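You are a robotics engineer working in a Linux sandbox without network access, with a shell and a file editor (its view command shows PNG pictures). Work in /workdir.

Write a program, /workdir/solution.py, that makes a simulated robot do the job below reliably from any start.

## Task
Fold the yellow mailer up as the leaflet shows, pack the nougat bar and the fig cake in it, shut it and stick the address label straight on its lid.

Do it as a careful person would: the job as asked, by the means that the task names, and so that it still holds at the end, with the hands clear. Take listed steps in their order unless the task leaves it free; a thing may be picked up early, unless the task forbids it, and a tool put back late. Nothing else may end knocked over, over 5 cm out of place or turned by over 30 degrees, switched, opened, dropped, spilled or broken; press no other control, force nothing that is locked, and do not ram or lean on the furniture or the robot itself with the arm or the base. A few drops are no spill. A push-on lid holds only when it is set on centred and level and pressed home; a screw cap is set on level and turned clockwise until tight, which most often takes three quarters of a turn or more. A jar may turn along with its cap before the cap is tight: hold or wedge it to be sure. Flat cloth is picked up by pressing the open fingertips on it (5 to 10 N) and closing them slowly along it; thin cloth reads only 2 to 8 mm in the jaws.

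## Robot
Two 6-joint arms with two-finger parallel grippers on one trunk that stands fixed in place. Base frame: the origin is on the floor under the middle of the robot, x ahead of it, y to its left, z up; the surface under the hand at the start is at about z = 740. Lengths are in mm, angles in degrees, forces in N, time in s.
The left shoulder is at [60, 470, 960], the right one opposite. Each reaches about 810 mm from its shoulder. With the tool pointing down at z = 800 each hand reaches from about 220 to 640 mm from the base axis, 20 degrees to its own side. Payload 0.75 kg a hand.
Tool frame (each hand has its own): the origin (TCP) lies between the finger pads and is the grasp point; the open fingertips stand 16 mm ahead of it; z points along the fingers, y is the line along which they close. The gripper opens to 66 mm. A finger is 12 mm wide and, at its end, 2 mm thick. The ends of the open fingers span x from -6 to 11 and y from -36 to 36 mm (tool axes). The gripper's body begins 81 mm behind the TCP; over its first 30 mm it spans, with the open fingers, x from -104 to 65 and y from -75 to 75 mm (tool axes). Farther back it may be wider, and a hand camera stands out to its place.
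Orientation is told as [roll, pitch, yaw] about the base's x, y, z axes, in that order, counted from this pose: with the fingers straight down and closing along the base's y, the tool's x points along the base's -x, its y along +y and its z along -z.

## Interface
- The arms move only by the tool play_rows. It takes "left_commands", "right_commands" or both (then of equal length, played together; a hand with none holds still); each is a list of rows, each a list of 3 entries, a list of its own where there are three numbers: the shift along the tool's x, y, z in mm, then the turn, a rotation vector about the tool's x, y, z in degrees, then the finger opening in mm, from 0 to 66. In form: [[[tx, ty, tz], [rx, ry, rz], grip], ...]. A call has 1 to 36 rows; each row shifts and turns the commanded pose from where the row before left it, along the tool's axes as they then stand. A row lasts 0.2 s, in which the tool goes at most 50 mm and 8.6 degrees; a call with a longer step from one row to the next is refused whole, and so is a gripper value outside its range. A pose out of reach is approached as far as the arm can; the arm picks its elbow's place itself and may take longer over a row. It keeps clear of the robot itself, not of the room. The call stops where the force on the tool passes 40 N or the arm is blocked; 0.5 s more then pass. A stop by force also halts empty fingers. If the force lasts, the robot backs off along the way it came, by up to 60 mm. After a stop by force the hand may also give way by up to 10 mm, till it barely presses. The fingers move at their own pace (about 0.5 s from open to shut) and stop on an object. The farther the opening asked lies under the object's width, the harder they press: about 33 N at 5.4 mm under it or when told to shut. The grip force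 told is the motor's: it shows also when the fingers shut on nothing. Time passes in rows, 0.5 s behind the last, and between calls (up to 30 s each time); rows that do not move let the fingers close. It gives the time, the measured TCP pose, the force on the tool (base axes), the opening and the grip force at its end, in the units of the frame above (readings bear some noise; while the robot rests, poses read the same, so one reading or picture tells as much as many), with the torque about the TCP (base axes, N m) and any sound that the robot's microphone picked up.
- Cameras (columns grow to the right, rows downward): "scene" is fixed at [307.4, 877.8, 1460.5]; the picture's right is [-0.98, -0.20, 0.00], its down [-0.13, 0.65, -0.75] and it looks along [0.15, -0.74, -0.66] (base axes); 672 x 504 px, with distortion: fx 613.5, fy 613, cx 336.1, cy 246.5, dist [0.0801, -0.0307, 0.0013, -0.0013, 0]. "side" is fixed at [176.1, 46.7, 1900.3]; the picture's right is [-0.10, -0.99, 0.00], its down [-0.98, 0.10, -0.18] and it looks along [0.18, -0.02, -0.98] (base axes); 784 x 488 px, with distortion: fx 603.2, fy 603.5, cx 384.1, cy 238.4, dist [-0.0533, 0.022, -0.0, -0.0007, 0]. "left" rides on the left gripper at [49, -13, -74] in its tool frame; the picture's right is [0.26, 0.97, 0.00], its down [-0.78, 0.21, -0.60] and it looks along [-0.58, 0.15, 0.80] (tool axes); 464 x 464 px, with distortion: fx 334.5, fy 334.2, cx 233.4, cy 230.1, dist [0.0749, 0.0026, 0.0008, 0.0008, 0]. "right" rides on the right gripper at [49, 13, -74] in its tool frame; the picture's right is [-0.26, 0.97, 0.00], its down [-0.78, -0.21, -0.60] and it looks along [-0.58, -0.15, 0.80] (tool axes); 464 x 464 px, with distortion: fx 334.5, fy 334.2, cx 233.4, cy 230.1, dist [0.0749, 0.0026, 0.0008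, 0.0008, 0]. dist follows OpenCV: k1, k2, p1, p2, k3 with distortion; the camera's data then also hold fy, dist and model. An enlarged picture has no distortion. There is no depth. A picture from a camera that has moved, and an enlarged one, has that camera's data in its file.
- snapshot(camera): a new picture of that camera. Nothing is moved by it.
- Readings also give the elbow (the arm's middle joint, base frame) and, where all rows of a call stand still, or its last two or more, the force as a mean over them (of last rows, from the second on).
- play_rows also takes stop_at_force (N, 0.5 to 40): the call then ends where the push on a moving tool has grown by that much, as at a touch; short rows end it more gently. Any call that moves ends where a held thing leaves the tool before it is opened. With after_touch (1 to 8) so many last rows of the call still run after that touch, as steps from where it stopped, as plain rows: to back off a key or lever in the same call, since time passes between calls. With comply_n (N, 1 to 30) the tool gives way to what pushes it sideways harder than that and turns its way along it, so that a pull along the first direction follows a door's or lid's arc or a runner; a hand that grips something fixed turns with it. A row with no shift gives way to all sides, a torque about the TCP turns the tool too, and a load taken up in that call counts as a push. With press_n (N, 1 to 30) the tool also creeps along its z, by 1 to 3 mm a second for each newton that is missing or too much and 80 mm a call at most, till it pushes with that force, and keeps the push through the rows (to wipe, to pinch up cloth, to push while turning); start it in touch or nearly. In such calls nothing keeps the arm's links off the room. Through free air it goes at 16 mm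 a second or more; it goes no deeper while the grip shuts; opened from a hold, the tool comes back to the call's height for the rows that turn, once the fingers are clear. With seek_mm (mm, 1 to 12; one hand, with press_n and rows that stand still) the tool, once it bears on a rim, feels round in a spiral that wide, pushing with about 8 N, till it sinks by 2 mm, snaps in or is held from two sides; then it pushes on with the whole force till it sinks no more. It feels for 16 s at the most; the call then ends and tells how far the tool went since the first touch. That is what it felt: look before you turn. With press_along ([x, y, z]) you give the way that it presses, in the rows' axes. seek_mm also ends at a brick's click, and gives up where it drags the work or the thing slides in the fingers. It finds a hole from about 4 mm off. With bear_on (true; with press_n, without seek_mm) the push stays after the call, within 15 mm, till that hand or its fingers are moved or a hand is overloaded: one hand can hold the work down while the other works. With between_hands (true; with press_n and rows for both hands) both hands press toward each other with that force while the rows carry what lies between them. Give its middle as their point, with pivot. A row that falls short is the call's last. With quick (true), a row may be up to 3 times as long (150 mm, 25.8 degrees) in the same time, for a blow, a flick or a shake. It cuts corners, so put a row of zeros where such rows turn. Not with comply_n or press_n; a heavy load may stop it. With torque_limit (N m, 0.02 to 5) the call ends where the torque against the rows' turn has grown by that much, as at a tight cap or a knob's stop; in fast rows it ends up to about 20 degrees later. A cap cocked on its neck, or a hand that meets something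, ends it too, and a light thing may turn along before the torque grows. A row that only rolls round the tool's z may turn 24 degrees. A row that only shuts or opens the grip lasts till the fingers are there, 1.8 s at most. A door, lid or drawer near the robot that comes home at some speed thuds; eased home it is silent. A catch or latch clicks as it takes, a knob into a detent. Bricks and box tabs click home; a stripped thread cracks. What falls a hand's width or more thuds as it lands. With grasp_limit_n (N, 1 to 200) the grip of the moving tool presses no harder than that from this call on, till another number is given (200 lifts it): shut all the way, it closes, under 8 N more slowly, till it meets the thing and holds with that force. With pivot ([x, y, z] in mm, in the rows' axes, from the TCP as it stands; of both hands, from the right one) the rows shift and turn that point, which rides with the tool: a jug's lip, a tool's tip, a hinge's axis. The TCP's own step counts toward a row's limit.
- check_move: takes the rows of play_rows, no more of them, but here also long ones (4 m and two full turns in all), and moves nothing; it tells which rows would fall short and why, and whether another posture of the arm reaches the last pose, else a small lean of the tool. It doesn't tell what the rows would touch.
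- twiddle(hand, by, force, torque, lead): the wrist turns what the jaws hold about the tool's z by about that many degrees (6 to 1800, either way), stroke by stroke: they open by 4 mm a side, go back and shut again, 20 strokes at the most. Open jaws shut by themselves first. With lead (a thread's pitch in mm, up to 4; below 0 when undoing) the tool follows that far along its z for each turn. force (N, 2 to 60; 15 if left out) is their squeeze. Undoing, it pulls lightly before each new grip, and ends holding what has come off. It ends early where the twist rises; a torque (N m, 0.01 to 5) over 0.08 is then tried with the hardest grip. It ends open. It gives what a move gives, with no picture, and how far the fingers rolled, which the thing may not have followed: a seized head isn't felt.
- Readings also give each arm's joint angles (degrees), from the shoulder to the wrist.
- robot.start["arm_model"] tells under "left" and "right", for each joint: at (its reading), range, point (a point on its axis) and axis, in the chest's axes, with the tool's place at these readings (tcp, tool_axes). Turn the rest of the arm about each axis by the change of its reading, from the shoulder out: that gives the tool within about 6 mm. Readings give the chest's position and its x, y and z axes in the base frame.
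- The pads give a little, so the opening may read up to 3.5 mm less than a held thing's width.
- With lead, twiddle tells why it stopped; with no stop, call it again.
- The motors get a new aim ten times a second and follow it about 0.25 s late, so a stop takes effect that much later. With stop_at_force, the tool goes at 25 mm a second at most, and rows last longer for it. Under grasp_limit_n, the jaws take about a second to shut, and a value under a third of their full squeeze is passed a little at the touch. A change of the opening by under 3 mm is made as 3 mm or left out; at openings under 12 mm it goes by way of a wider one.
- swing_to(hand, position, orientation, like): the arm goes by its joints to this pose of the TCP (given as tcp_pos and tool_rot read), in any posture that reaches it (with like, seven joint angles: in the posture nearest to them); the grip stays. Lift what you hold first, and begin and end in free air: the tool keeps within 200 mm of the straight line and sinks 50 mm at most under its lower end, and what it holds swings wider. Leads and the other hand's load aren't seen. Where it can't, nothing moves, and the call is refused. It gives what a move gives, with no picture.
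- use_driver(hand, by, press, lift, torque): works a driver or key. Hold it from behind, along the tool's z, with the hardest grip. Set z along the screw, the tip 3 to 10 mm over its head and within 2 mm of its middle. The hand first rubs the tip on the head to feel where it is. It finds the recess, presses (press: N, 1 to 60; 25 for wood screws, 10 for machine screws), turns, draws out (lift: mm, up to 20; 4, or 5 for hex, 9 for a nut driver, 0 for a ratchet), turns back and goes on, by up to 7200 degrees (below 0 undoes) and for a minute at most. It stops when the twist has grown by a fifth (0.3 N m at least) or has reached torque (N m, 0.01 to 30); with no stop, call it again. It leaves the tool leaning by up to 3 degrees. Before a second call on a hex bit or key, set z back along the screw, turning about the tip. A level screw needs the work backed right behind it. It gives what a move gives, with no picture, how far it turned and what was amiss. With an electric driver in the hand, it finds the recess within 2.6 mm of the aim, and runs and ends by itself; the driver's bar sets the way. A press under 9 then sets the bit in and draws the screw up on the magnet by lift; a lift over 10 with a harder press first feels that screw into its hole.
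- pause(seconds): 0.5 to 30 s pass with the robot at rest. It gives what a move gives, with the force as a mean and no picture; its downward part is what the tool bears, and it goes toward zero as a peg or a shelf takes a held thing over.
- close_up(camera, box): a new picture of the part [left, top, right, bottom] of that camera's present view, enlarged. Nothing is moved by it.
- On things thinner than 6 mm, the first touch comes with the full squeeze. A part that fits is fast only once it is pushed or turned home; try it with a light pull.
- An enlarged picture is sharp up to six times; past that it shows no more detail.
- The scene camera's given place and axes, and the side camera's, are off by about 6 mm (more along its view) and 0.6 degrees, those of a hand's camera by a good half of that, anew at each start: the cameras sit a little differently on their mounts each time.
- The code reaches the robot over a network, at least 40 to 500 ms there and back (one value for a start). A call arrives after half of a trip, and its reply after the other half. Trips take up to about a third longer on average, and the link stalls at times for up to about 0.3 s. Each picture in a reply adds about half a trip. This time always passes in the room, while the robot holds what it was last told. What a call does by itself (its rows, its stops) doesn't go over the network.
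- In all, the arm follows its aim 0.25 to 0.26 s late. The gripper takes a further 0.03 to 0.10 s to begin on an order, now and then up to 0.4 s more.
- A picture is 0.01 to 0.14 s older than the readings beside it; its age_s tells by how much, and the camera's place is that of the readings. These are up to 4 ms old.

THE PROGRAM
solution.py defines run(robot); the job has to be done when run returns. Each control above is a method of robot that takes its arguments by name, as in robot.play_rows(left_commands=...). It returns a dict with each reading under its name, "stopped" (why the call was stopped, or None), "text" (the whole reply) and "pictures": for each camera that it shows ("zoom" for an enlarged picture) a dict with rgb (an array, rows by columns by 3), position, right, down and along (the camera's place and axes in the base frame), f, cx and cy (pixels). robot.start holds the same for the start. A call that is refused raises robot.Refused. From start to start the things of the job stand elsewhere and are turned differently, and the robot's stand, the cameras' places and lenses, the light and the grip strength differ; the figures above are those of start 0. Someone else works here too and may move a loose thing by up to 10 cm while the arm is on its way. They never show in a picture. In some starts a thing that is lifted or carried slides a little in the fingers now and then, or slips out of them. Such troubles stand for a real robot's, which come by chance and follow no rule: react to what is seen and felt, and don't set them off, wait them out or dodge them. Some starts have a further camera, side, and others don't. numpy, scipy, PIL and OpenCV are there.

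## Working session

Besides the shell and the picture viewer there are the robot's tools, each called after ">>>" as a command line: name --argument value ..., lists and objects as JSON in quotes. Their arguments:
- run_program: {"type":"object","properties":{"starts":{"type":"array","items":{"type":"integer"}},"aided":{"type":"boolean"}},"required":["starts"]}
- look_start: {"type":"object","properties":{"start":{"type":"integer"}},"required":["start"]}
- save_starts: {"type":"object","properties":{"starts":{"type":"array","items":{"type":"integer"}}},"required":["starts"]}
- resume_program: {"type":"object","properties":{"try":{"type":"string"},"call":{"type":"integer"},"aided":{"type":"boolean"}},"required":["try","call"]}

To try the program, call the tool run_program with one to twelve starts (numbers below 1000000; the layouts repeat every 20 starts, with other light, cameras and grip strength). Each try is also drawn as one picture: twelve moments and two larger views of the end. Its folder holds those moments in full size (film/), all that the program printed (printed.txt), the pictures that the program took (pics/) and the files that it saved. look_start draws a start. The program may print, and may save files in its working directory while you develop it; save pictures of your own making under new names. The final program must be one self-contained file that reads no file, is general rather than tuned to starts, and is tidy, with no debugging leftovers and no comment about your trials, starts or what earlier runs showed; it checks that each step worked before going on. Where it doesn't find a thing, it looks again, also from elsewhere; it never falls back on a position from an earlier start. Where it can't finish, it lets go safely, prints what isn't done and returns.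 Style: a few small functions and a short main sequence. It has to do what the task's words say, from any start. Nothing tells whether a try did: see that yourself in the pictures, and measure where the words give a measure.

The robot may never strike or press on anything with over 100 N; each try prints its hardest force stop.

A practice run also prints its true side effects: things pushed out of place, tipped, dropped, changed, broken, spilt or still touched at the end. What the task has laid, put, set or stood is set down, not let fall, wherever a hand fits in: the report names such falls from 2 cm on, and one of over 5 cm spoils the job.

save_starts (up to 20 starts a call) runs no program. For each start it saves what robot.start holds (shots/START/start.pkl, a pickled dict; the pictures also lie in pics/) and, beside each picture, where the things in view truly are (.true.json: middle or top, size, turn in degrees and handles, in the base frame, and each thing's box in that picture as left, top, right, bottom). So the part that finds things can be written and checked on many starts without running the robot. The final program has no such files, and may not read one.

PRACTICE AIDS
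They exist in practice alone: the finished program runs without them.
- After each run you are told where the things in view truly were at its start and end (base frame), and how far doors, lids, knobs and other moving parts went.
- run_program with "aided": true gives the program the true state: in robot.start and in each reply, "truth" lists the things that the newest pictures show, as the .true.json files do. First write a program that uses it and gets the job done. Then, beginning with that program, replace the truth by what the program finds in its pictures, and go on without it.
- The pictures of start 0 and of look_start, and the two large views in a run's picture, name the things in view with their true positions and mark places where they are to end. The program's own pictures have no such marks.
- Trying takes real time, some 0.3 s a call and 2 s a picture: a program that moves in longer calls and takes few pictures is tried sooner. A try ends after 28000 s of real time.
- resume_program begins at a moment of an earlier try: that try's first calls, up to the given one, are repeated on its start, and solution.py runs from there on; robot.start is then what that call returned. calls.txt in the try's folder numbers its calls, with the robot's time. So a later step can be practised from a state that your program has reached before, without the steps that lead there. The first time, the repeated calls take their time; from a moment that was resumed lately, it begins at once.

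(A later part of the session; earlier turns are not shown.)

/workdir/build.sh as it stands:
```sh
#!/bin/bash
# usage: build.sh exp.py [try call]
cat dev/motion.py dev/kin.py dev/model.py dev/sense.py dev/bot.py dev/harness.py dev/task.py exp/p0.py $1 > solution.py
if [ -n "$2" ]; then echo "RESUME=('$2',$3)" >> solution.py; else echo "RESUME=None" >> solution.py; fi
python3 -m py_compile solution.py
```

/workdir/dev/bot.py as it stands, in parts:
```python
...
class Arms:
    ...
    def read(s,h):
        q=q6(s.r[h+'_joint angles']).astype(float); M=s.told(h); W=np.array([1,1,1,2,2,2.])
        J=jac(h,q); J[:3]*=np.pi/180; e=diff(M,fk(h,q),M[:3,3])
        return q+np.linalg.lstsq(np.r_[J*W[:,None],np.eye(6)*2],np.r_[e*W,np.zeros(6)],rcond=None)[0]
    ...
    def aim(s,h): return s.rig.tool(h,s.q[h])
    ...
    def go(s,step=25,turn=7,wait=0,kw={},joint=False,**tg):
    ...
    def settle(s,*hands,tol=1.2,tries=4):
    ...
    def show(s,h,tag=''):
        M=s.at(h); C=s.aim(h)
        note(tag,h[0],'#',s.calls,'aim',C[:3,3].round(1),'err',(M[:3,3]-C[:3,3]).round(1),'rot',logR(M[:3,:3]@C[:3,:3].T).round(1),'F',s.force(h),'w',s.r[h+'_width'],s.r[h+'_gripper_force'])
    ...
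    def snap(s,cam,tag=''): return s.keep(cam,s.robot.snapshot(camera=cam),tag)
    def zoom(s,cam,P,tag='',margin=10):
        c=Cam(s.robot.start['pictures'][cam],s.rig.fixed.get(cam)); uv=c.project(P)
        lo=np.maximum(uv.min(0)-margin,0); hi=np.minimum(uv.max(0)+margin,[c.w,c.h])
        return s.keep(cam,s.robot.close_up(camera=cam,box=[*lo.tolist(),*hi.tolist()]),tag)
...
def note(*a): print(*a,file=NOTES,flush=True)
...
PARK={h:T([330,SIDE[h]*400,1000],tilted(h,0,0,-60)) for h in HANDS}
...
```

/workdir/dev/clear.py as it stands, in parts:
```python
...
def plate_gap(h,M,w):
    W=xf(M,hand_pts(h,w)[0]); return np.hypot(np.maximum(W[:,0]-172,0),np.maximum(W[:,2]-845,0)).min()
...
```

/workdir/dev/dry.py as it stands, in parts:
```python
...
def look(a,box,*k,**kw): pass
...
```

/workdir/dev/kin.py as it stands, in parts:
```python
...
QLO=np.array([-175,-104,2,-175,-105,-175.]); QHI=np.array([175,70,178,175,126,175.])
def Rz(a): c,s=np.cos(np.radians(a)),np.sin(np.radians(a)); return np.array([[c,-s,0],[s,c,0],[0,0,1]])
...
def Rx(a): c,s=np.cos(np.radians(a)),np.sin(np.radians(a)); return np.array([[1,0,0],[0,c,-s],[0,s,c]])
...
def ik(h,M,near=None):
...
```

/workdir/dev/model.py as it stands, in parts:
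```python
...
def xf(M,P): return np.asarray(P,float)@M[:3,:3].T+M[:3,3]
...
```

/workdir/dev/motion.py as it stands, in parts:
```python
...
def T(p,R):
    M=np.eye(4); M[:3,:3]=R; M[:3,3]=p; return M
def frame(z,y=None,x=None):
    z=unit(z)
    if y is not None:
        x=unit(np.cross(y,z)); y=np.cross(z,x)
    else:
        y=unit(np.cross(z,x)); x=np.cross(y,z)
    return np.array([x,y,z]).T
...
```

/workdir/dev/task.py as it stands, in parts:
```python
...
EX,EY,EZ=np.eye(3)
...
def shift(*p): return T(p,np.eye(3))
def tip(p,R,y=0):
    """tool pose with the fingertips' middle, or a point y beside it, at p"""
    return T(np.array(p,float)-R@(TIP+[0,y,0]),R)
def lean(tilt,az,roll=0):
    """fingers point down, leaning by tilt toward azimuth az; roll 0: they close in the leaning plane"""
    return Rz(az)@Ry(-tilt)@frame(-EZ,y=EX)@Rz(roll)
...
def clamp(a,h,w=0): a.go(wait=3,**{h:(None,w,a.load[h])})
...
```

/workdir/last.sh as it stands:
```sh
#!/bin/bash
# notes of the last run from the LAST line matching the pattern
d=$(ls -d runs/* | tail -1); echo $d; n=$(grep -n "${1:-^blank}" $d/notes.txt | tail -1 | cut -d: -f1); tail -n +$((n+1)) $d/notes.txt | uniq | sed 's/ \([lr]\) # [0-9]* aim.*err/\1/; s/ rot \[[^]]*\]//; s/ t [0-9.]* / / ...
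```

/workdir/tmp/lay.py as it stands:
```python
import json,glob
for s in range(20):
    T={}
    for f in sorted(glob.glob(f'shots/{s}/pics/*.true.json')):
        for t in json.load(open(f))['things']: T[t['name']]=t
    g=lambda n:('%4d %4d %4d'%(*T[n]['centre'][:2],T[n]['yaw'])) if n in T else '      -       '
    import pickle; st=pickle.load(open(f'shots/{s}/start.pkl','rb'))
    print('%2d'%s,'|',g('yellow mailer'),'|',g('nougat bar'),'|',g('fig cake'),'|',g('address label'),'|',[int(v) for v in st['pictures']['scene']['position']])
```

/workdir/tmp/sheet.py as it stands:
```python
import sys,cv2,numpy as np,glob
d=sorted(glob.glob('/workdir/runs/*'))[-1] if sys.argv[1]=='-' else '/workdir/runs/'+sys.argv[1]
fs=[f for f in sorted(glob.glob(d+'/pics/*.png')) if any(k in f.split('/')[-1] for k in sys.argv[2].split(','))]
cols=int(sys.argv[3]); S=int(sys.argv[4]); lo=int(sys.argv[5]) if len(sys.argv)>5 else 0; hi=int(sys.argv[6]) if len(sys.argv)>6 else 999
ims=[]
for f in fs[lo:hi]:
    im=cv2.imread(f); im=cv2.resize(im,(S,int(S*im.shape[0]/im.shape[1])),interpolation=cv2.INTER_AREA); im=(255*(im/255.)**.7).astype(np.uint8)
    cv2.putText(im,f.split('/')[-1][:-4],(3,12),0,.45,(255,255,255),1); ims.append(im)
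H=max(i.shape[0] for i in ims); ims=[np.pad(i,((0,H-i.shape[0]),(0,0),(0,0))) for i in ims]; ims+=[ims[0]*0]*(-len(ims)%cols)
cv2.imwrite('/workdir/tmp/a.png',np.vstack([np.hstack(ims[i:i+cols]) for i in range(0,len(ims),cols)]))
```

```bash
cd /workdir && ./last.sh '^tuck free' | sed 's/front=90 back=.. //; s/(\[398, 38, 741\], -92, 0)//; s/wingR=96 wingL=102//; s/ F \[.*\] w/ w/'
```

```text
runs/053_start11
 l [-1.2 -1.6 1.1] w 16.0 0.0
step 1 47 # 315  lid=2 tuck=49   | l [ 1.1 -0.1 -2.5] w 44.9 0.1
step 5 55 # 316  lid=6 tuck=50   | l [ 1.3 1.4 -0.7] w 44.9 0.2
step 9 62 # 317  lid=10 tuck=59   | l [ 1.2 1.5 -0.3] w 44.5 0.1
step 13 70 # 318  lid=14 tuck=68   | l [2.4 1.4 0.2] w 44.5 0.0
step 18 78 # 319  lid=19 tuck=74   | l [1.3 1.5 1. ] w 44.9 0.0
step 22 83 # 320  lid=24 tuck=78   | l [0.1 1.7 1. ] w 44.9 0.2
step 27 88 # 321  lid=29 tuck=85   | l [0.3 1.4 0.5] w 45.2 0.7
step 32 93 # 322  lid=34 tuck=91   | l [0.8 1.5 1. ] w 45.2 0.8
step 37 98 # 323  lid=38 tuck=95   | l [1.5 0.8 3.8] w 45.2 1.4
step 42 103 # 324  lid=43 tuck=100   | l [0.2 0.1 3.1] w 45.6 1.6
step 46 105 # 325  lid=51 tuck=106   | l [-2.1 -0.8 -4.4] w 45.6 1.5
step 50 107 # 326  lid=55 tuck=106   | l [-2. -0.8 -2.2] w 45.6 1.7
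step 55 110 # 327  lid=60 tuck=110   | l [-0.8 -0.7 -1.3] w 45.6 1.8
step 59 110 # 328  lid=63 tuck=111   | l [ 0.1 -0.9 -0.3] w 45.6 2.2
step 64 110 # 329  lid=67 tuck=110   | l [-0.6 -0.8 0.4] w 45.2 1.4
step 68 108 # 331  lid=70 tuck=109   | l [ 0.2 -0.9 1.8] w 45.2 1.7
step 72 106 # 332  lid=72 tuck=106   | l [ 0.8 -0.7 4.8] w 48.6 1.0
opened # 335  front=89 lid=72 tuck=102   | l [-0.7 2.9 -1.9] w 66.0 1.2
shut # 338  front=89 lid=92 tuck=88   | l [ 0.4 3.4 -3.8] w 66.0 1.1
None
alone # 341 ([394, 20, 742], -94, 0) front=89 lid=91 tuck=88   | r [-0.5 -1.9 1.5] w 0.0 23.4
ready # 345 ([394, 20, 742], -94, 0) front=89 lid=91   | l [-0.3 0.4 3.8] w 0.0 23.0
```

```bash
cd /workdir
cat > exp/e22.py <<'E'
def label_frame(a):
    t=[x for x in a.robot.start['truth'] if x['name']=='address label'][0]; return T(np.array(t['centre'])+[3.5,-2.3,0],Rz(t['yaw']))
def label_part(a,box):
    h='right'; N=label_frame(a); note('label',N[:3,3])
    P=xf(N,[[-60,-40,10],[60,-40,-20],[60,60,10],[-60,60,-20]]); a.zoom('scene',P); a.zoom('side',P)
    R=Rx(-25)@frame(EY,y=EZ)
    for d in (90,40):
        a.go(joint=d>50,step=30,**{h:(N@tip([0,-15,0],R)@shift(0,0,-d),40)}); a.settle(h); a.show(h); note(a.q[h]); a.snap(h)
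E
python3 - <<'P'
s=open('/workdir/exp/e21.py').read()
open('/workdir/exp/m21.py','w').write(s+"    label_part(a,box)\n")
P
cat exp/m21.py exp/e22.py > tmp/x.py; ./build.sh tmp/x.py 053_start11 345; python3 - <<'P'
import pickle
st,t=pickle.load(open('/workdir/runs/053_start11/tape.pkl','rb'))
print([x for x in st['truth'] if 'mailer ' not in x['name']]); print(len(t))
P
```

```text
[{'name': 'yellow mailer', 'centre': [333.0, -6.0, 741.0], 'size': [196.0, 118.0, 3.0], 'yaw': -96.0, 'tilt': 0, 'foot_top_z': [740.0, 743.0]}, {'name': 'nougat bar', 'centre': [501.0, 412.0, 748.0], 'size': [135.0, 45.0, 17.0], 'yaw': 69.0, 'tilt': 0, 'foot_top_z': [740.0, 757.0]}, {'name': 'fig cake', 'centre': [291.0, 330.0, 749.0], 'size': [100.0, 50.0, 18.0], 'yaw': 147.0, 'tilt': 0, 'foot_top_z': [740.0, 758.0]}, {'name': 'address label', 'centre': [477.0, -396.0, 816.0], 'size': [76.0, 50.0, 0.0], 'yaw': -68.0, 'tilt': 0, 'foot_top_z': [815.0, 816.0]}]
345
```

>>> resume_program --try "053_start11" --call 345 --aided true

```text
start 11: the program ran to its end; ended at 630 s after 12 calls; force stops 0; side effects: none; picture: runs/054_start11/film.png
truly, at the start (base frame, mm): yellow mailer middle [333.0, -6.0, 741.0], turned -96.0 degrees; nougat bar middle [501.0, 412.0, 748.0], turned 69.0 degrees; yellow mailer inside top [337.0, -7.0, 743.0], turned -96.0 degrees; fig cake middle [291.0, 330.0, 749.0], turned 147.0 degrees; address label middle [477.0, -396.0, 816.0], turned -68.0 degrees; yellow mailer left inner wall middle [353.0, 186.0, 741.0], turned to 0.0 degrees (shut 90.0, open 0.0); yellow mailer left wall top middle [349.0, 154.0, 741.0], turned to 0.0 degrees (shut 90.0, open 0.0); yellow mailer left outer wall middle [346.0, 121.0, 741.0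], turned to -0.0 degrees (shut 90.0, open 0.0); yellow mailer left back ear middle [432.0, 105.0, 741.0], turned to 0.0 degrees (shut 90.0, open 0.0); yellow mailer right outer wall middle [319.0, -134.0, 741.0], turned to -0.0 degrees (shut 90.0, open 0.0); yellow mailer right wall top middle [316.0, -166.0, 741.0], turned to 0.0 degrees (shut 90.0, open 0.0); yellow mailer right back ear middle [407.0, -136.0, 741.0], turned to 0.0 degrees (shut 90.0, open 0.0); yellow mailer left front ear middle [258.0, 123.0, 741.0], turned to -0.0 degrees (shut 90.0, open 0.0); yellow mailer right inner wall middle [313.0, -198.0, 741.0], turned to 0.0 degrees (shut 90.0, open 0.0); yellow mailer right front ear middle [233.0, -118.0, 741.0], turned to -0.0 degrees (shut 90.0, open 0.0); yellow mailer back wall middle [421.0, -16.0, 741.0], turned to -0.0 degrees (shut 90.0, open 0.0)
truly, at the end (base frame, mm): yellow mailer middle [394.0, 20.0, 742.0], turned -94.0 degrees; nougat bar middle [501.0, 412.0, 748.0], turned 69.0 degrees; yellow mailer inside top [398.0, 20.0, 743.0], turned -94.0 degrees; fig cake middle [291.0, 330.0, 749.0], turned 147.0 degrees; address label middle [477.0, -396.0, 816.0], turned -68.0 degrees; label feeder middle [530.0, -375.0, 777.0], turned -68.0 degrees; yellow mailer right wall top middle [387.0, -75.0, 800.0], turned to 94.9 degrees (shut 90.0, open 0.0); yellow mailer right outer wall middle [387.0, -78.0, 771.0], turned to 89.6 degrees (shut 90.0, open 0.0); yellow mailer right inner wall middle [387.0, -72.0, 771.0], turned to 85.4 degrees (shut 90.0, open 0.0); yellow mailer left wall top middle [400.0, 115.0, 800.0], turned to 92.5 degrees (shut 90.0, open 0.0); yellow mailer right front ear middle [354.0, -73.0, 770.0], turned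 to 89.5 degrees (shut 90.0, open 0.0); yellow mailer right lid wing middle [388.0, -65.0, 777.0], turned to 96.0 degrees (shut 90.0, open 0.0); yellow mailer left outer wall middle [400.0, 118.0, 771.0], turned to 89.5 degrees (shut 90.0, open 0.0); yellow mailer left lid wing middle [399.0, 102.0, 777.0], turned to 101.8 degrees (shut 90.0, open 0.0); yellow mailer lid middle [394.0, 20.0, 798.0], turned to 91.1 degrees (shut 90.0, open 0.0); yellow mailer front wall middle [334.0, 24.0, 771.0], turned to 89.1 degrees (shut 90.0, open 0.0)
truly, parts that move: yellow mailer left inner wall turns from 90 (shut) to 0 (open) degrees: 0 at the start, 0 to 86.8 on the way, 86.8 at the end; yellow mailer left wall top turns from 90 (shut) to 0 (open) degrees: 0 at the start, 0 to 92.5 on the way, 92.5 at the end; yellow mailer left outer wall turns from 90 (shut) to 0 (open) degrees: -0 at the start, -0 to 89.5 on the way, 89.5 at the end; yellow mailer left back ear turns from 90 (shut) to 0 (open) degrees: 0 at the start, 0 to 89.5 on the way, 89.5 at the end; yellow mailer right outer wall turns from 90 (shut) to 0 (open) degrees: -0 at the start, -0 to 89.8 on the way, 89.6 at the end; yellow mailer right wall top turns from 90 (shut) to 0 (open) degrees: 0 at the start, 0 to 94.9 on the way, 94.9 at the end; yellow mailer right back ear turns from 90 (shut) to 0 (open) degrees: 0 at the start, 0 to 0 on the way, 0 at the end; yellow mailer left front ear turns from 90 (shut) to 0 (open) degrees: -0 at the start, -0 to 89.5 on the way, 89.5 at the end
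```

```bash
cd /workdir && ./last.sh '^ready'; python3 tmp/sheet.py - zoom,right 2 600
```

```text
runs/054_start11
 l [-0.3 0.4 3.8] F [ 8.4 -3.7 1.3] w 65.6 0.1 | r [-2.8 -2. 4. ] F [8.5 3.1 1.7] w 0.0 23.0
label [ 480.5 -398.3 816. ]
r [ 0.3 0. -0. ] F [ -2.4 0.2 -10.1] w 40.1 0.0
[-15.2 10.9 160.8 142.1 60. -83.7]
r [ 1.4 -0.7 3.2] F [-1.1 -0.2 -9. ] w 40.1 0.0
[ -7.3 19.6 152.7 150.7 59.8 -85.2]
```

View /workdir/tmp/a.png

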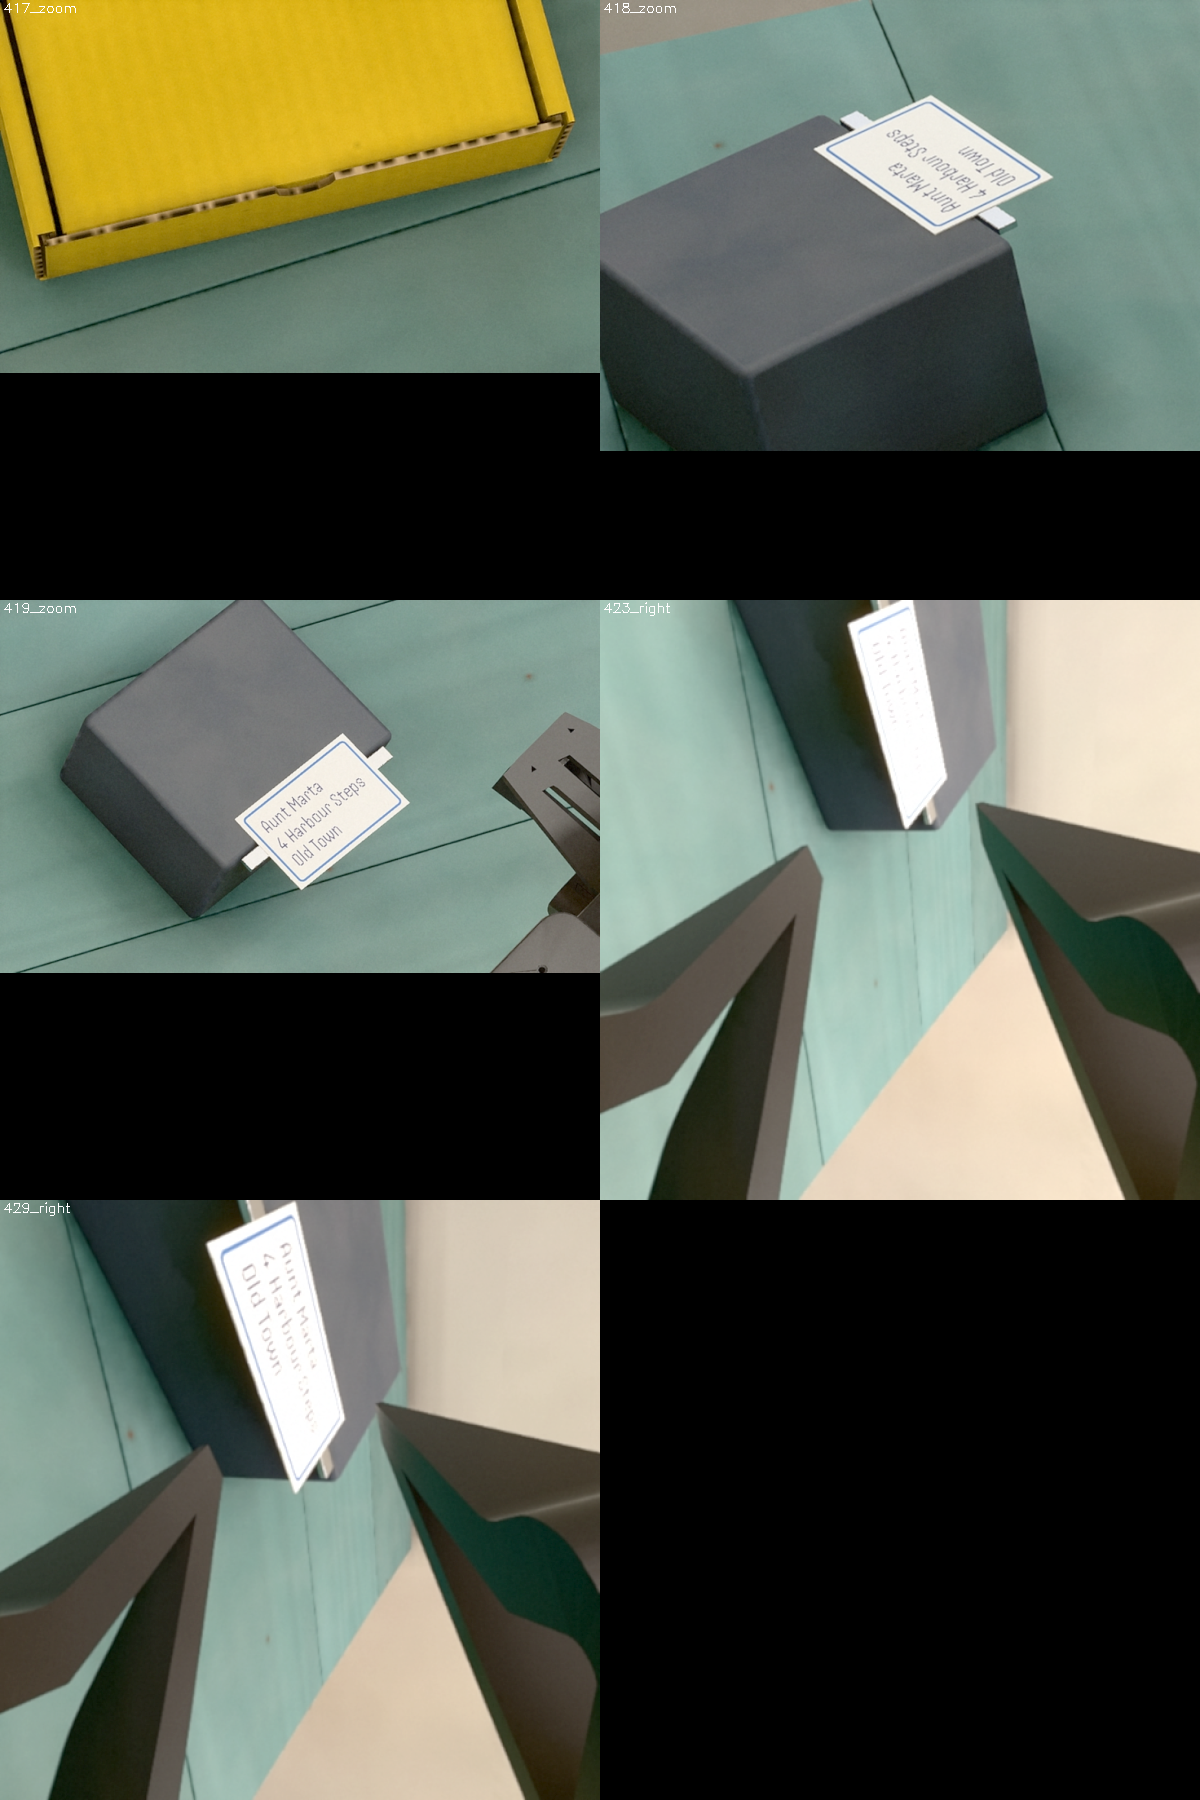

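```bash
cd /workdir && cat tmp/lib.py; cat > tmp/lab.py <<'E'
exec(open('/workdir/tmp/lib.py').read())
for s in range(20):
    st=pickle.load(open('/workdir/shots/%d/start.pkl'%s,'rb'))
    import json,glob
    t=[x for f in glob.glob('/workdir/shots/%d/**/*.true.json'%s,recursive=True) for x in (lambda j:j if isinstance(j,list) else j.get('things',[]))(json.load(open(f))) if x['name']=='address label']
    if not t: print(s,'none'); continue
    t=t[0]; N=T(t['centre'],Rz(t['yaw'])); o=[]
    for head in (-45,0,45,90):
        best=None
        for tilt in range(20,91,5):
            ok=False
            for roll in (1,-1):
                M=N@tip([np.clip(head,-28,28),-16,0],Rz(head)@Rx(-tilt)@frame(EY,y=roll*EZ)); q=ik('right',M)
                if q is None or (q<QLO+5).any() or (q>QHI-5).any() or abs(q[4])<15: continue
                if min(plate_gap('right',M@shift(0,0,-d),30) for d in (0,20))<15: continue
                ok=True
            if ok: best=tilt; break
        o.append(best)
    print(s,t['centre'][:2],t['yaw'],o)
E
python3 tmp/lab.py
```

```text
import os
os.chdir('/workdir/tmp')
for f in ('motion','kin','model','sense','bot','harness','task'): exec(open('/workdir/dev/%s.py'%f).read())
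exec(open('/workdir/dev/clear.py').read())
exec(open('/workdir/dev/dry.py').read())
0 [391.0, -365.0] -125.0 [20, 20, 25, 20]
1 [394.0, -289.0] -103.0 [20, 25, 20, 20]
2 [421.0, -281.0] -109.0 [20, 20, 70, 20]
3 [465.0, -336.0] -73.0 [20, 65, 20, 20]
4 [246.0, -306.0] -70.0 [90, 80, 65, 20]
5 [510.0, -318.0] -110.0 [20, 20, 20, 20]
6 [347.0, -287.0] -77.0 [45, 45, 20, 20]
7 [396.0, -347.0] -78.0 [20, 25, 20, 20]
8 [485.0, -268.0] -84.0 [20, 20, 20, 20]
9 [391.0, -366.0] -63.0 [25, 20, 20, 20]
10 [468.0, -319.0] -58.0 [20, 20, 20, 20]
11 [477.0, -396.0] -68.0 [20, 20, 20, 20]
12 [429.0, -290.0] -79.0 [20, 20, 20, 20]
13 [344.0, -318.0] -85.0 [25, 50, 25, 20]
14 [466.0, -327.0] -55.0 [20, 20, 20, 20]
15 [383.0, -261.0] -93.0 [20, 25, 20, 20]
16 [303.0, -289.0] -100.0 [35, 65, 75, 20]
17 [292.0, -278.0] -91.0 [60, 65, 70, 20]
18 [331.0, -349.0] -76.0 [50, 70, 20, 20]
19 [293.0, -313.0] -82.0 [65, 65, 50, 20]
```

```bash
cd /workdir && cat > exp/e22.py <<'E'
def label_frame(a):
    t=[x for x in a.robot.start['truth'] if x['name']=='address label'][0]; return T(np.array(t['centre'])+[3.5,-2.3,-.5],Rz(t['yaw']))
def lab(a,tag):
    a.snap('side'); note(tag,[(x['centre'],x['yaw'],x['tilt'],x['size'],x['foot_top_z']) for x in a.r['truth'] if x['name']=='address label'],a.r.get('heard')); a.show('right')
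def label_part(a,box):
    h='right'; N=label_frame(a); note('label',N[:3,3])
    G=lambda tilt:tip([28,-17,0],Rz(80)@Rx(-tilt)@frame(EY,y=EZ)); M=N@G(20)
    a.go(joint=True,step=30,**{h:(shift(0,0,30)@M@shift(0,0,-50),24)}); a.go(step=10,**{h:N@shift(30,-5,0)@G(20)}); a.settle(h); a.snap(h); note(a.q[h])
    a.go(step=8,**{h:M}); a.settle(h); a.snap(h); clamp(a,h); a.snap(h); lab(a,'pinched')
    a.go(step=4,**{h:N@shift(0,-30,6)@G(20)}); lab(a,'pulled'); a.snap(h)
    a.go(**{h:N@shift(0,-45,60)@G(20)}); lab(a,'up'); a.snap(h); look(a,box)
    P=box.B@shift(0,.5,62.5)
    a.go(**{h:P@shift(0,0,70)@G(20)}); a.settle(h); lab(a,'over'); a.snap(h); note(a.q[h]); pts=xf(P,[[-70,-40,0],[70,40,0],[70,-40,80],[-70,40,80]]); a.zoom('scene',pts)
    a.go(joint=True,step=40,left=(box.B@tip([-60,-90,110],lean(50,60,90)),66)); a.snap('left')
E
cat exp/m21.py exp/e22.py > tmp/x.py; ./build.sh tmp/x.py 053_start11 345
```

```text
(no output)
```

>>> resume_program --try "053_start11" --call 345 --aided true

```text
start 11: the program ran to its end; ended at 651 s after 32 calls; force stops 0; side effects: sweets label is still touched; picture: runs/055_start11/film.png
truly, at the start (base frame, mm): yellow mailer middle [333.0, -6.0, 741.0], turned -96.0 degrees; nougat bar middle [501.0, 412.0, 748.0], turned 69.0 degrees; yellow mailer inside top [337.0, -7.0, 743.0], turned -96.0 degrees; fig cake middle [291.0, 330.0, 749.0], turned 147.0 degrees; address label middle [477.0, -396.0, 816.0], turned -68.0 degrees; yellow mailer left inner wall middle [353.0, 186.0, 741.0], turned to 0.0 degrees (shut 90.0, open 0.0); yellow mailer left wall top middle [349.0, 154.0, 741.0], turned to 0.0 degrees (shut 90.0, open 0.0); yellow mailer left outer wall middle [346.0,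 121.0, 741.0], turned to -0.0 degrees (shut 90.0, open 0.0); yellow mailer left back ear middle [432.0, 105.0, 741.0], turned to 0.0 degrees (shut 90.0, open 0.0); yellow mailer right outer wall middle [319.0, -134.0, 741.0], turned to -0.0 degrees (shut 90.0, open 0.0); yellow mailer right wall top middle [316.0, -166.0, 741.0], turned to 0.0 degrees (shut 90.0, open 0.0); yellow mailer right back ear middle [407.0, -136.0, 741.0], turned to 0.0 degrees (shut 90.0, open 0.0); yellow mailer left front ear middle [258.0, 123.0, 741.0], turned to -0.0 degrees (shut 90.0, open 0.0); yellow mailer right inner wall middle [313.0, -198.0, 741.0], turned to 0.0 degrees (shut 90.0, open 0.0); yellow mailer right front ear middle [233.0, -118.0, 741.0], turned to -0.0 degrees (shut 90.0, open 0.0); yellow mailer back wall middle [421.0, -16.0, 741.0], turned to -0.0 degrees (shut 90.0, open 0.0)
truly, at the end (base frame, mm): yellow mailer middle [394.0, 20.0, 742.0], turned -94.0 degrees; nougat bar middle [501.0, 412.0, 748.0], turned 69.0 degrees; fig cake middle [291.0, 330.0, 749.0], turned 147.0 degrees; address label middle [397.0, 17.0, 861.0], turned -94.0 degrees; yellow mailer lid middle [394.0, 20.0, 798.0], turned to 91.1 degrees (shut 90.0, open 0.0); yellow mailer right wall top middle [387.0, -75.0, 800.0], turned to 94.9 degrees (shut 90.0, open 0.0); yellow mailer right lid wing middle [388.0, -65.0, 777.0], turned to 96.0 degrees (shut 90.0, open 0.0); yellow mailer left front ear middle [367.0, 117.0, 770.0], turned to 89.5 degrees (shut 90.0, open 0.0); yellow mailer front wall middle [334.0, 24.0, 771.0], turned to 89.1 degrees (shut 90.0, open 0.0); yellow mailer left wall top middle [400.0, 115.0, 800.0], turned to 92.5 degrees (shut 90.0, open 0.0);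 yellow mailer tuck flap middle [337.0, 24.0, 770.0], turned to 88.5 degrees (shut 90.0, open 0.0); yellow mailer right inner wall middle [387.0, -72.0, 771.0], turned to 85.4 degrees (shut 90.0, open 0.0); yellow mailer right outer wall middle [387.0, -78.0, 771.0], turned to 89.6 degrees (shut 90.0, open 0.0); yellow mailer right front ear middle [354.0, -73.0, 770.0], turned to 89.5 degrees (shut 90.0, open 0.0); yellow mailer left lid wing middle [399.0, 102.0, 777.0], turned to 101.8 degrees (shut 90.0, open 0.0); yellow mailer left inner wall middle [400.0, 111.0, 771.0], turned to 86.8 degrees (shut 90.0, open 0.0)
truly, parts that move: yellow mailer left inner wall turns from 90 (shut) to 0 (open) degrees: 0 at the start, 0 to 86.8 on the way, 86.8 at the end; yellow mailer left wall top turns from 90 (shut) to 0 (open) degrees: 0 at the start, 0 to 92.5 on the way, 92.5 at the end; yellow mailer left outer wall turns from 90 (shut) to 0 (open) degrees: -0 at the start, -0 to 89.5 on the way, 89.5 at the end; yellow mailer left back ear turns from 90 (shut) to 0 (open) degrees: 0 at the start, 0 to 0 on the way, 0 at the end; yellow mailer right outer wall turns from 90 (shut) to 0 (open) degrees: -0 at the start, -0 to 89.6 on the way, 89.6 at the end; yellow mailer right wall top turns from 90 (shut) to 0 (open) degrees: 0 at the start, 0 to 94.9 on the way, 94.9 at the end; yellow mailer right back ear turns from 90 (shut) to 0 (open) degrees: 0 at the start, 0 to 0 on the way, 0 at the end; yellow mailer left front ear turns from 90 (shut) to 0 (open) degrees: -0 at the start, -0 to 89.5 on the way, 89.5 at the end
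```

```bash
cd /workdir && ./last.sh '^ready'; python3 tmp/sheet.py - zoom,right,left 4 340 1
```

```text
runs/055_start11
 l [-0.3 0.4 3.8] F [ 8.4 -3.7 1.3] w 65.6 0.1 | r [-2.8 -2. 4. ] F [8.5 3.1 1.7] w 0.0 23.0
label [ 480.5 -398.3 815.5]
[-22.3 54.1 77.1 54.1 101.4 -50.2]
pinched [([476, -395, 820], -68, 0, [76, 50, 0], [815, 825])] None
r [-0.8 0.9 4.6] F [ 0.1 -0.7 0. ] w 0.0 31.5
pulled [([449, -410, 807], -68, 25, [76, 50, 0], [790, 824])] None
r [-0.7 0.5 -2.1] F [10.5 -4.1 -0.1] w 0.0 31.7
up [([437, -415, 864], -68, 24, [76, 50, 0], [848, 881])] None
r [0.4 0.7 0. ] F [ 9.2 -3.3 -6.6] w 0.0 32.0
over [([397, 17, 861], -94, 25, [76, 50, 0], [844, 879])] None
r [ 1.3 -0. 2.1] F [-6.6 -6.9 2.8] w 0.0 32.2
[ 43.4 30.2 113.3 132.8 43.2 -61.1]
```

View /workdir/tmp/a.png

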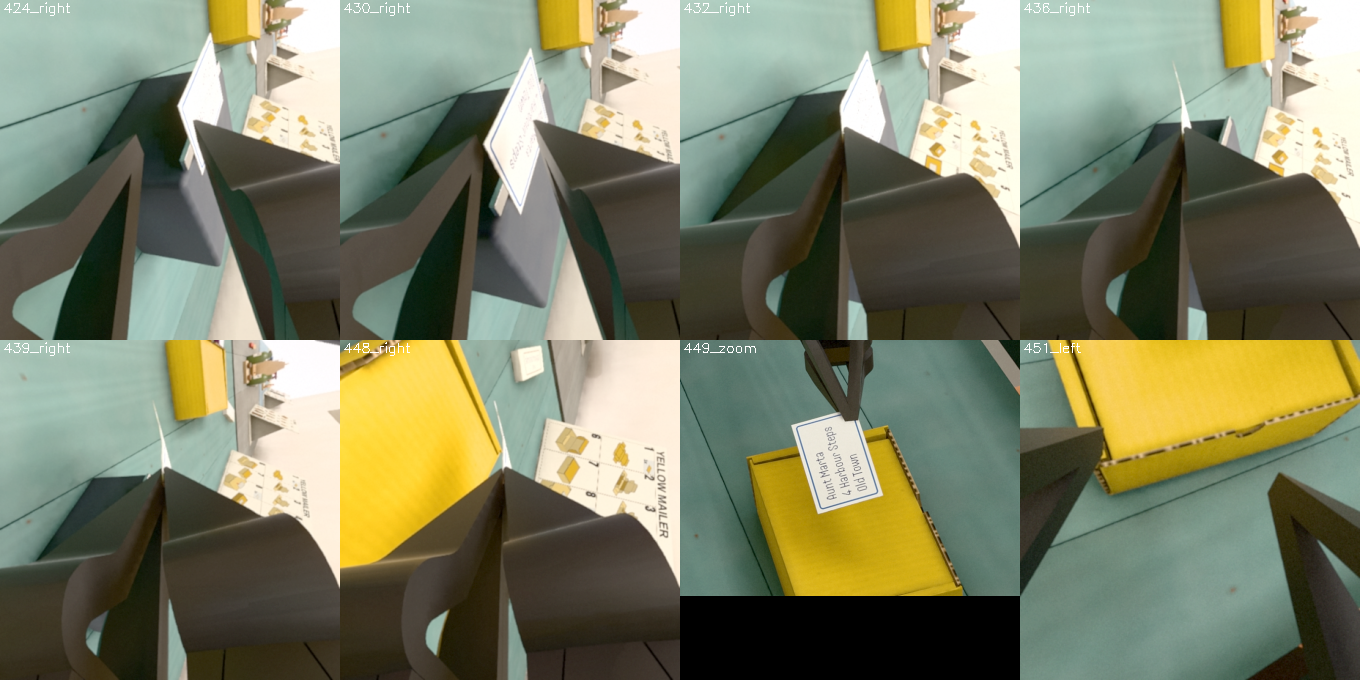

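```bash
cd /workdir && cat >> exp/e22.py <<'E'
    def shot(tag): lab(a,tag); a.zoom('scene',xf(P,[[-55,-35,0],[55,35,0],[55,-35,30],[-55,35,30]]))
    dab=lambda X,z,f=0,Y=0:(P@tip([X,Y,z],lean(30,0,90)),30,-f*EZ)
    a.go(joint=True,step=40,left=dab(-70,50))
    a.go(**{h:P@shift(-7,0,38)@G(20)}); a.settle(h); shot('near')
    a.go(step=3,**{h:[P@shift(-7,0,29)@G(20),P@shift(-3,0,18)@G(20)]}); a.settle(h); shot('touch')
    a.go(step=3,**{h:P@shift(-.5,0,8)@G(24)}); a.settle(h); shot('low')
    a.go(left=dab(-28,12)); a.settle('left'); a.go(step=4,wait=1,left=[dab(-28,3),dab(-28,3,8)]); shot('held')
    a.go(wait=2,**{h:(P@shift(-.5,0,11)@G(24),8)}); shot('opened')
    a.go(step=4,**{h:P@shift(30,0,16)@G(24)}); shot('out'); a.go(**{h:P@shift(100,0,70)@G(24)})
    for X in (-14,0,14,30):
        a.go(left=a.aim('left')); a.go(left=dab(X-7,14)); a.go(step=4,wait=1,left=[dab(X,8),dab(X,3),dab(X,3,8)])
    a.go(left=a.aim('left')); a.go(left=dab(20,60)); a.go(joint=True,step=40,**PARK); shot('done')
E
cat exp/m21.py exp/e22.py > tmp/x.py; ./build.sh tmp/x.py 055_start11 377; tail -1 runs/055_start11/calls.txt
```

```text
377 651.3 s snapshot
```

>>> resume_program --try "055_start11" --call 377 --aided true

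```text
start 11: the program ran to its end; ended at 721 s after 53 calls; force stops 0; side effects: none; picture: runs/056_start11/film.png
truly, at the start (base frame, mm): yellow mailer middle [333.0, -6.0, 741.0], turned -96.0 degrees; nougat bar middle [501.0, 412.0, 748.0], turned 69.0 degrees; yellow mailer inside top [337.0, -7.0, 743.0], turned -96.0 degrees; fig cake middle [291.0, 330.0, 749.0], turned 147.0 degrees; address label middle [477.0, -396.0, 816.0], turned -68.0 degrees; yellow mailer left inner wall middle [353.0, 186.0, 741.0], turned to 0.0 degrees (shut 90.0, open 0.0); yellow mailer left wall top middle [349.0, 154.0, 741.0], turned to 0.0 degrees (shut 90.0, open 0.0); yellow mailer left outer wall middle [346.0, 121.0, 741.0], turned to -0.0 degrees (shut 90.0, open 0.0); yellow mailer left back ear middle [432.0, 105.0, 741.0], turned to 0.0 degrees (shut 90.0, open 0.0); yellow mailer right outer wall middle [319.0, -134.0, 741.0], turned to -0.0 degrees (shut 90.0, open 0.0); yellow mailer right wall top middle [316.0, -166.0, 741.0], turned to 0.0 degrees (shut 90.0, open 0.0); yellow mailer right back ear middle [407.0, -136.0, 741.0], turned to 0.0 degrees (shut 90.0, open 0.0); yellow mailer left front ear middle [258.0, 123.0, 741.0], turned to -0.0 degrees (shut 90.0, open 0.0); yellow mailer right inner wall middle [313.0, -198.0, 741.0], turned to 0.0 degrees (shut 90.0, open 0.0); yellow mailer right front ear middle [233.0, -118.0, 741.0], turned to -0.0 degrees (shut 90.0, open 0.0); yellow mailer back wall middle [421.0, -16.0, 741.0], turned to -0.0 degrees (shut 90.0, open 0.0)
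truly, at the end (base frame, mm): yellow mailer middle [392.0, 21.0, 741.0], turned -94.0 degrees; nougat bar middle [501.0, 412.0, 748.0], turned 69.0 degrees; fig cake middle [291.0, 330.0, 749.0], turned 147.0 degrees; address label middle [396.0, 19.0, 800.0], turned -93.0 degrees; label feeder middle [530.0, -375.0, 777.0], turned -68.0 degrees; yellow mailer left wall top middle [399.0, 116.0, 800.0], turned to 92.5 degrees (shut 90.0, open 0.0); yellow mailer left front ear middle [366.0, 118.0, 770.0], turned to 89.5 degrees (shut 90.0, open 0.0); yellow mailer left outer wall middle [399.0, 120.0, 771.0], turned to 89.5 degrees (shut 90.0, open 0.0); yellow mailer left inner wall middle [399.0, 112.0, 771.0], turned to 86.8 degrees (shut 90.0, open 0.0); yellow mailer left lid wing middle [398.0, 104.0, 777.0], turned to 101.8 degrees (shut 90.0, open 0.0); yellow mailer right wall top middle [386.0, -74.0, 800.0], turned to 93.8 degrees (shut 90.0, open 0.0); yellow mailer right outer wall middle [385.0, -77.0, 771.0], turned to 89.6 degrees (shut 90.0, open 0.0); yellow mailer right front ear middle [353.0, -71.0, 770.0], turned to 89.5 degrees (shut 90.0, open 0.0); yellow mailer right inner wall middle [386.0, -70.0, 771.0], turned to 85.5 degrees (shut 90.0, open 0.0); yellow mailer right back ear middle [418.0, -76.0, 769.0], turned to 89.5 degrees (shut 90.0, open 0.0); yellow mailer right lid wing middle [387.0, -63.0, 777.0], turned to 96.0 degrees (shut 90.0, open 0.0)
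truly, parts that move: yellow mailer left inner wall turns from 90 (shut) to 0 (open) degrees: 0 at the start, 0 to 86.8 on the way, 86.8 at the end; yellow mailer left wall top turns from 90 (shut) to 0 (open) degrees: 0 at the start, 0 to 92.5 on the way, 92.5 at the end; yellow mailer left outer wall turns from 90 (shut) to 0 (open) degrees: -0 at the start, -0 to 89.5 on the way, 89.5 at the end; yellow mailer left back ear turns from 90 (shut) to 0 (open) degrees: 0 at the start, 0 to 0 on the way, 0 at the end; yellow mailer right outer wall turns from 90 (shut) to 0 (open) degrees: -0 at the start, -0 to 89.6 on the way, 89.6 at the end; yellow mailer right wall top turns from 90 (shut) to 0 (open) degrees: 0 at the start, 0 to 94.9 on the way, 93.8 at the end; yellow mailer right back ear turns from 90 (shut) to 0 (open) degrees: 0 at the start, 0 to 89.5 on the way, 89.5 at the end; yellow mailer left front ear turns from 90 (shut) to 0 (open) degrees: -0 at the start, -0 to 89.5 on the way, 89.5 at the end
```

```bash
cd /workdir && ./last.sh '^over'; python3 tmp/sheet.py - zoom 4 340 2
```

```text
runs/056_start11
r [ 1.3 -0. 2.1] F [-6.6 -6.9 2.8] w 0.0 32.2
[ 43.4 30.2 113.3 132.8 43.2 -61.1]
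near [([397, 22, 827], -94, 26, [76, 50, 0], [809, 845])] None
r [ 0.8 -1.7 -0.6] F [ 1. -0.3 -6.1] w 0.0 32.0
touch [([397, 20, 812], -95, 17, [76, 50, 0], [800, 823])] None
r [ 0.9 -1.5 -2. ] F [ 2.2 3.1 -6.3] w 0.0 31.4
low [([396, 20, 807], -94, 6, [76, 50, 0], [799, 816])] None
r [0.3 0.7 0.5] F [-2.8 -5.3 3.6] w 0.0 31.3
held [([396, 20, 807], -94, 9, [76, 50, 0], [799, 815])] None
r [ 0.3 0.8 -0.3] F [-3.2 -2.5 3.9] w 0.0 31.9
opened [([396, 21, 809], -94, 17, [76, 50, 0], [799, 819])] None
r [0.8 1.4 4.1] F [ 6. 5. -8.] w 8.2 0.0
out [([396, 19, 800], -93, 2, [76, 50, 0], [799, 801])] None
r [-0.4 -0.8 2.6] F [ 5.7 6.2 -8. ] w 8.2 0.0
done [([396, 19, 800], -93, 2, [76, 50, 0], [799, 801])] None
r [-2.1 -1.7 4.6] F [ 0.5 1.5 -6.2] w 8.2 0.1
```

View /workdir/tmp/a.png

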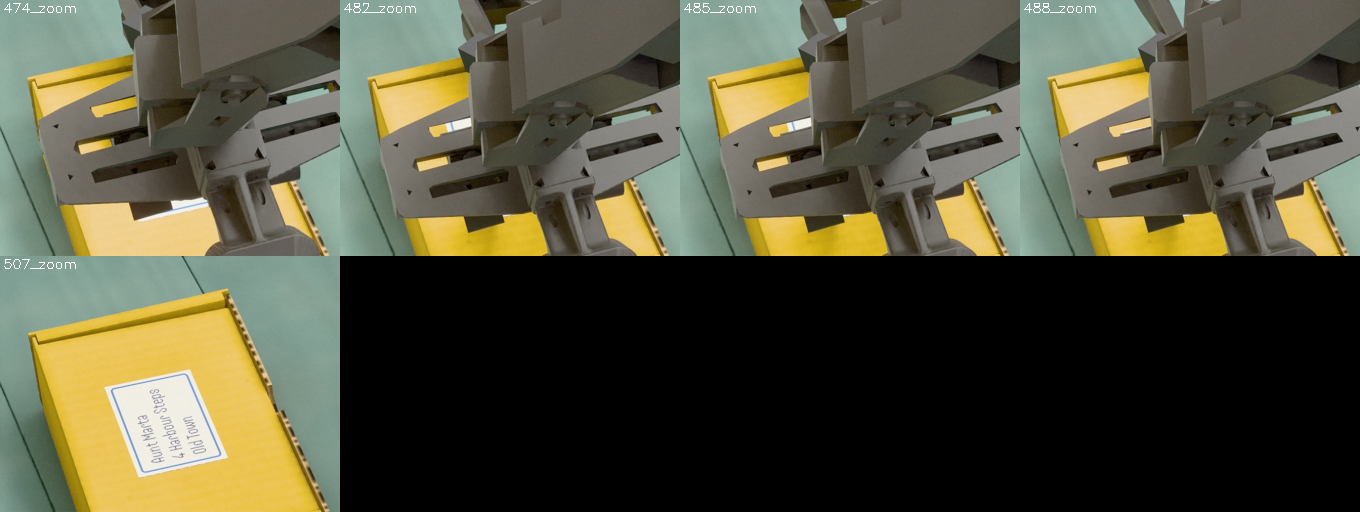

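```bash
cd /workdir
python3 - <<'P'
import pickle,cv2,numpy as np
st,t=pickle.load(open('/workdir/runs/056_start11/tape.pkl','rb'))
ims=[];names=[]
for i,(n,k,r) in enumerate(t):
    if n in('snapshot','close_up') and i>48:
        names.append('%d%s%s'%(i+1,k['camera'][:2],'z' if n=='close_up' else ''))
print(' '.join(names))
P
python3 tmp/lay.py | cut -c1-170 | head -24
```

```text
59si 65si 74si 88si 89sc 90si 103ri 104si 110si 112ri 113si 115si 117ri 118si 120ri 122ri 124ri 126ri 128ri 129si 131ri 132si 134ri 135si 137ri 138si 141ri 142si 144ri 147sc 148ri 149si 160ri 169si 172si 179si 186sc 187si 188siz 189si 194si 196le 197si 199si 201le 202si 204le 206le 208le 210le 212le 213si 215le 216si 218le 219si 221le 222si 224si 226si 228si 230si 232si 235si 244sc 248si 252si 254si 257si 260si 261si 273si 277si 279si 282si 285si 291si 299si 307si 311si 330ri 333sc 335si 338si 341si 343sc 344si 345siz 351ri 357ri 359ri 360si 362si 363ri 365si 366ri 367si 373si 374ri 375scz 377le 385si 386scz 392si 393scz 397si 398scz 405si 406scz 408si 409scz 411si 412scz 429si 430scz
 0 |  324  -52  -77 |  542  318  -71 |  403  312   29 |  391 -365 -125 | [307, 877, 1460]
 1 |  514   -8   89 |  523  313 -134 |  381  317   62 |  394 -289 -103 | [-306, 946, 2253]
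 2 |  498   13   91 |  408  324  156 |  525  443  117 |  421 -281 -109 | [99, 857, 1566]
 3 |  233  138  -81 |  449  485  -53 |  238  419 -154 |  465 -336  -73 | [81, 1180, 1713]
 4 |  346   89 -155 |  496  336  102 |  253  360 -156 |  246 -306  -70 | [339, -515, 1708]
 5 |  340   -4 -116 |  457  350 -177 |  298  340    9 |  510 -318 -110 | [-38, 1190, 2142]
 6 |  293    1 -102 |  381  505  155 |  289  340  135 |  347 -287  -77 | [80, 789, 1523]
 7 |  295   36 -105 |  451  324  111 |  308  386  -15 |  396 -347  -78 | [126, 614, 1684]
 8 |  354  -46  -77 |  476  322  155 |  397  473   17 |  485 -268  -84 | [751, -357, 1669]
 9 |  331   -2  172 |  267  380 -151 |  432  287   11 |  391 -366  -63 | [-272, 683, 1939]
10 |  360  169  174 |  460  310  -13 |  487  407 -175 |  468 -319  -58 | [262, 943, 1411]
11 |  333   -6  -96 |  501  412   69 |  291  330  147 |  477 -396  -68 | [581, 749, 1519]
12 |  400   37   61 |  433  518   79 |  287  420  -59 |  429 -290  -79 | [34, 894, 1528]
13 |  352   33 -171 |  372  493  -62 |  391  322 -119 |  344 -318  -85 | [156, 889, 1548]
14 |  311  121  -84 |  556  412  -69 |  407  398  109 |  466 -327  -55 | [224, 920, 1394]
15 |  328   93  -89 |  535  417 -134 |  511  614  117 |  383 -261  -93 | [128, 1006, 1448]
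16 |  345  136 -122 |  529  378  163 |  306  571  108 |  303 -289 -100 | [99, 27, 1882]
17 |  322   10  -80 |  236  471    7 |  367  356 -175 |  292 -278  -91 | [-299, 960, 1666]
18 |  332   57  -64 |  465  350   77 |  233  334  106 |  331 -349  -76 | [272, 885, 1535]
19 |  256   45 -116 |  355  379   10 |  438  526  -45 |  293 -313  -82 | [138, 961, 1457]
```

```bash
cd /workdir && python3 - <<'P'
import pickle,cv2,numpy as np
st,t=pickle.load(open('/workdir/runs/056_start11/tape.pkl','rb'))
ims=[]
for i in (89,103,112,117,147,160,186,188,196,210,244,333):
    p=next(iter(t[i-1][2]['pictures'].values())); im=p['rgb'][...,::-1]
    if im.shape[1]==672 and t[i-1][0]=='snapshot': im=im[110:330,220:440]
    im=cv2.resize(im,(340,340),interpolation=cv2.INTER_CUBIC); cv2.putText(im,str(i),(3,12),0,.45,(255,255,255),1); ims.append(im)
cv2.imwrite('tmp/a.png',np.vstack([np.hstack(ims[i:i+4]) for i in range(0,12,4)]))
import glob
print([s for s in range(20) if 'side' in pickle.load(open('shots/%d/start.pkl'%s,'rb'))['pictures']])
print({k:(v.shape if hasattr(v,'shape') and v.ndim>1 else v) for k,v in t[187][2]['pictures']['zoom'].items()},t[187][1])
P
```

```text
[0, 1, 2, 3, 4, 5, 6, 7, 8, 9, 10, 11, 12, 13, 14, 15, 16, 17, 18, 19]
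{'position': array([  34.7,  189.9, 2192.5]), 'right': array([-0.3038, -0.9527,  0.    ]), 'down': array([-0.9227,  0.2942, -0.249 ]), 'along': array([ 0.2372, -0.0756, -0.9685]), 'f': 4757.7, 'cx': 514.9, 'cy': 392.5, 'age_s': 0.088, 'rgb': (488, 784, 3)} {'camera': 'side', 'box': [316.5007090370052, 192.52914364300955, 419.3547224802347, 245.28450020063752]}
```

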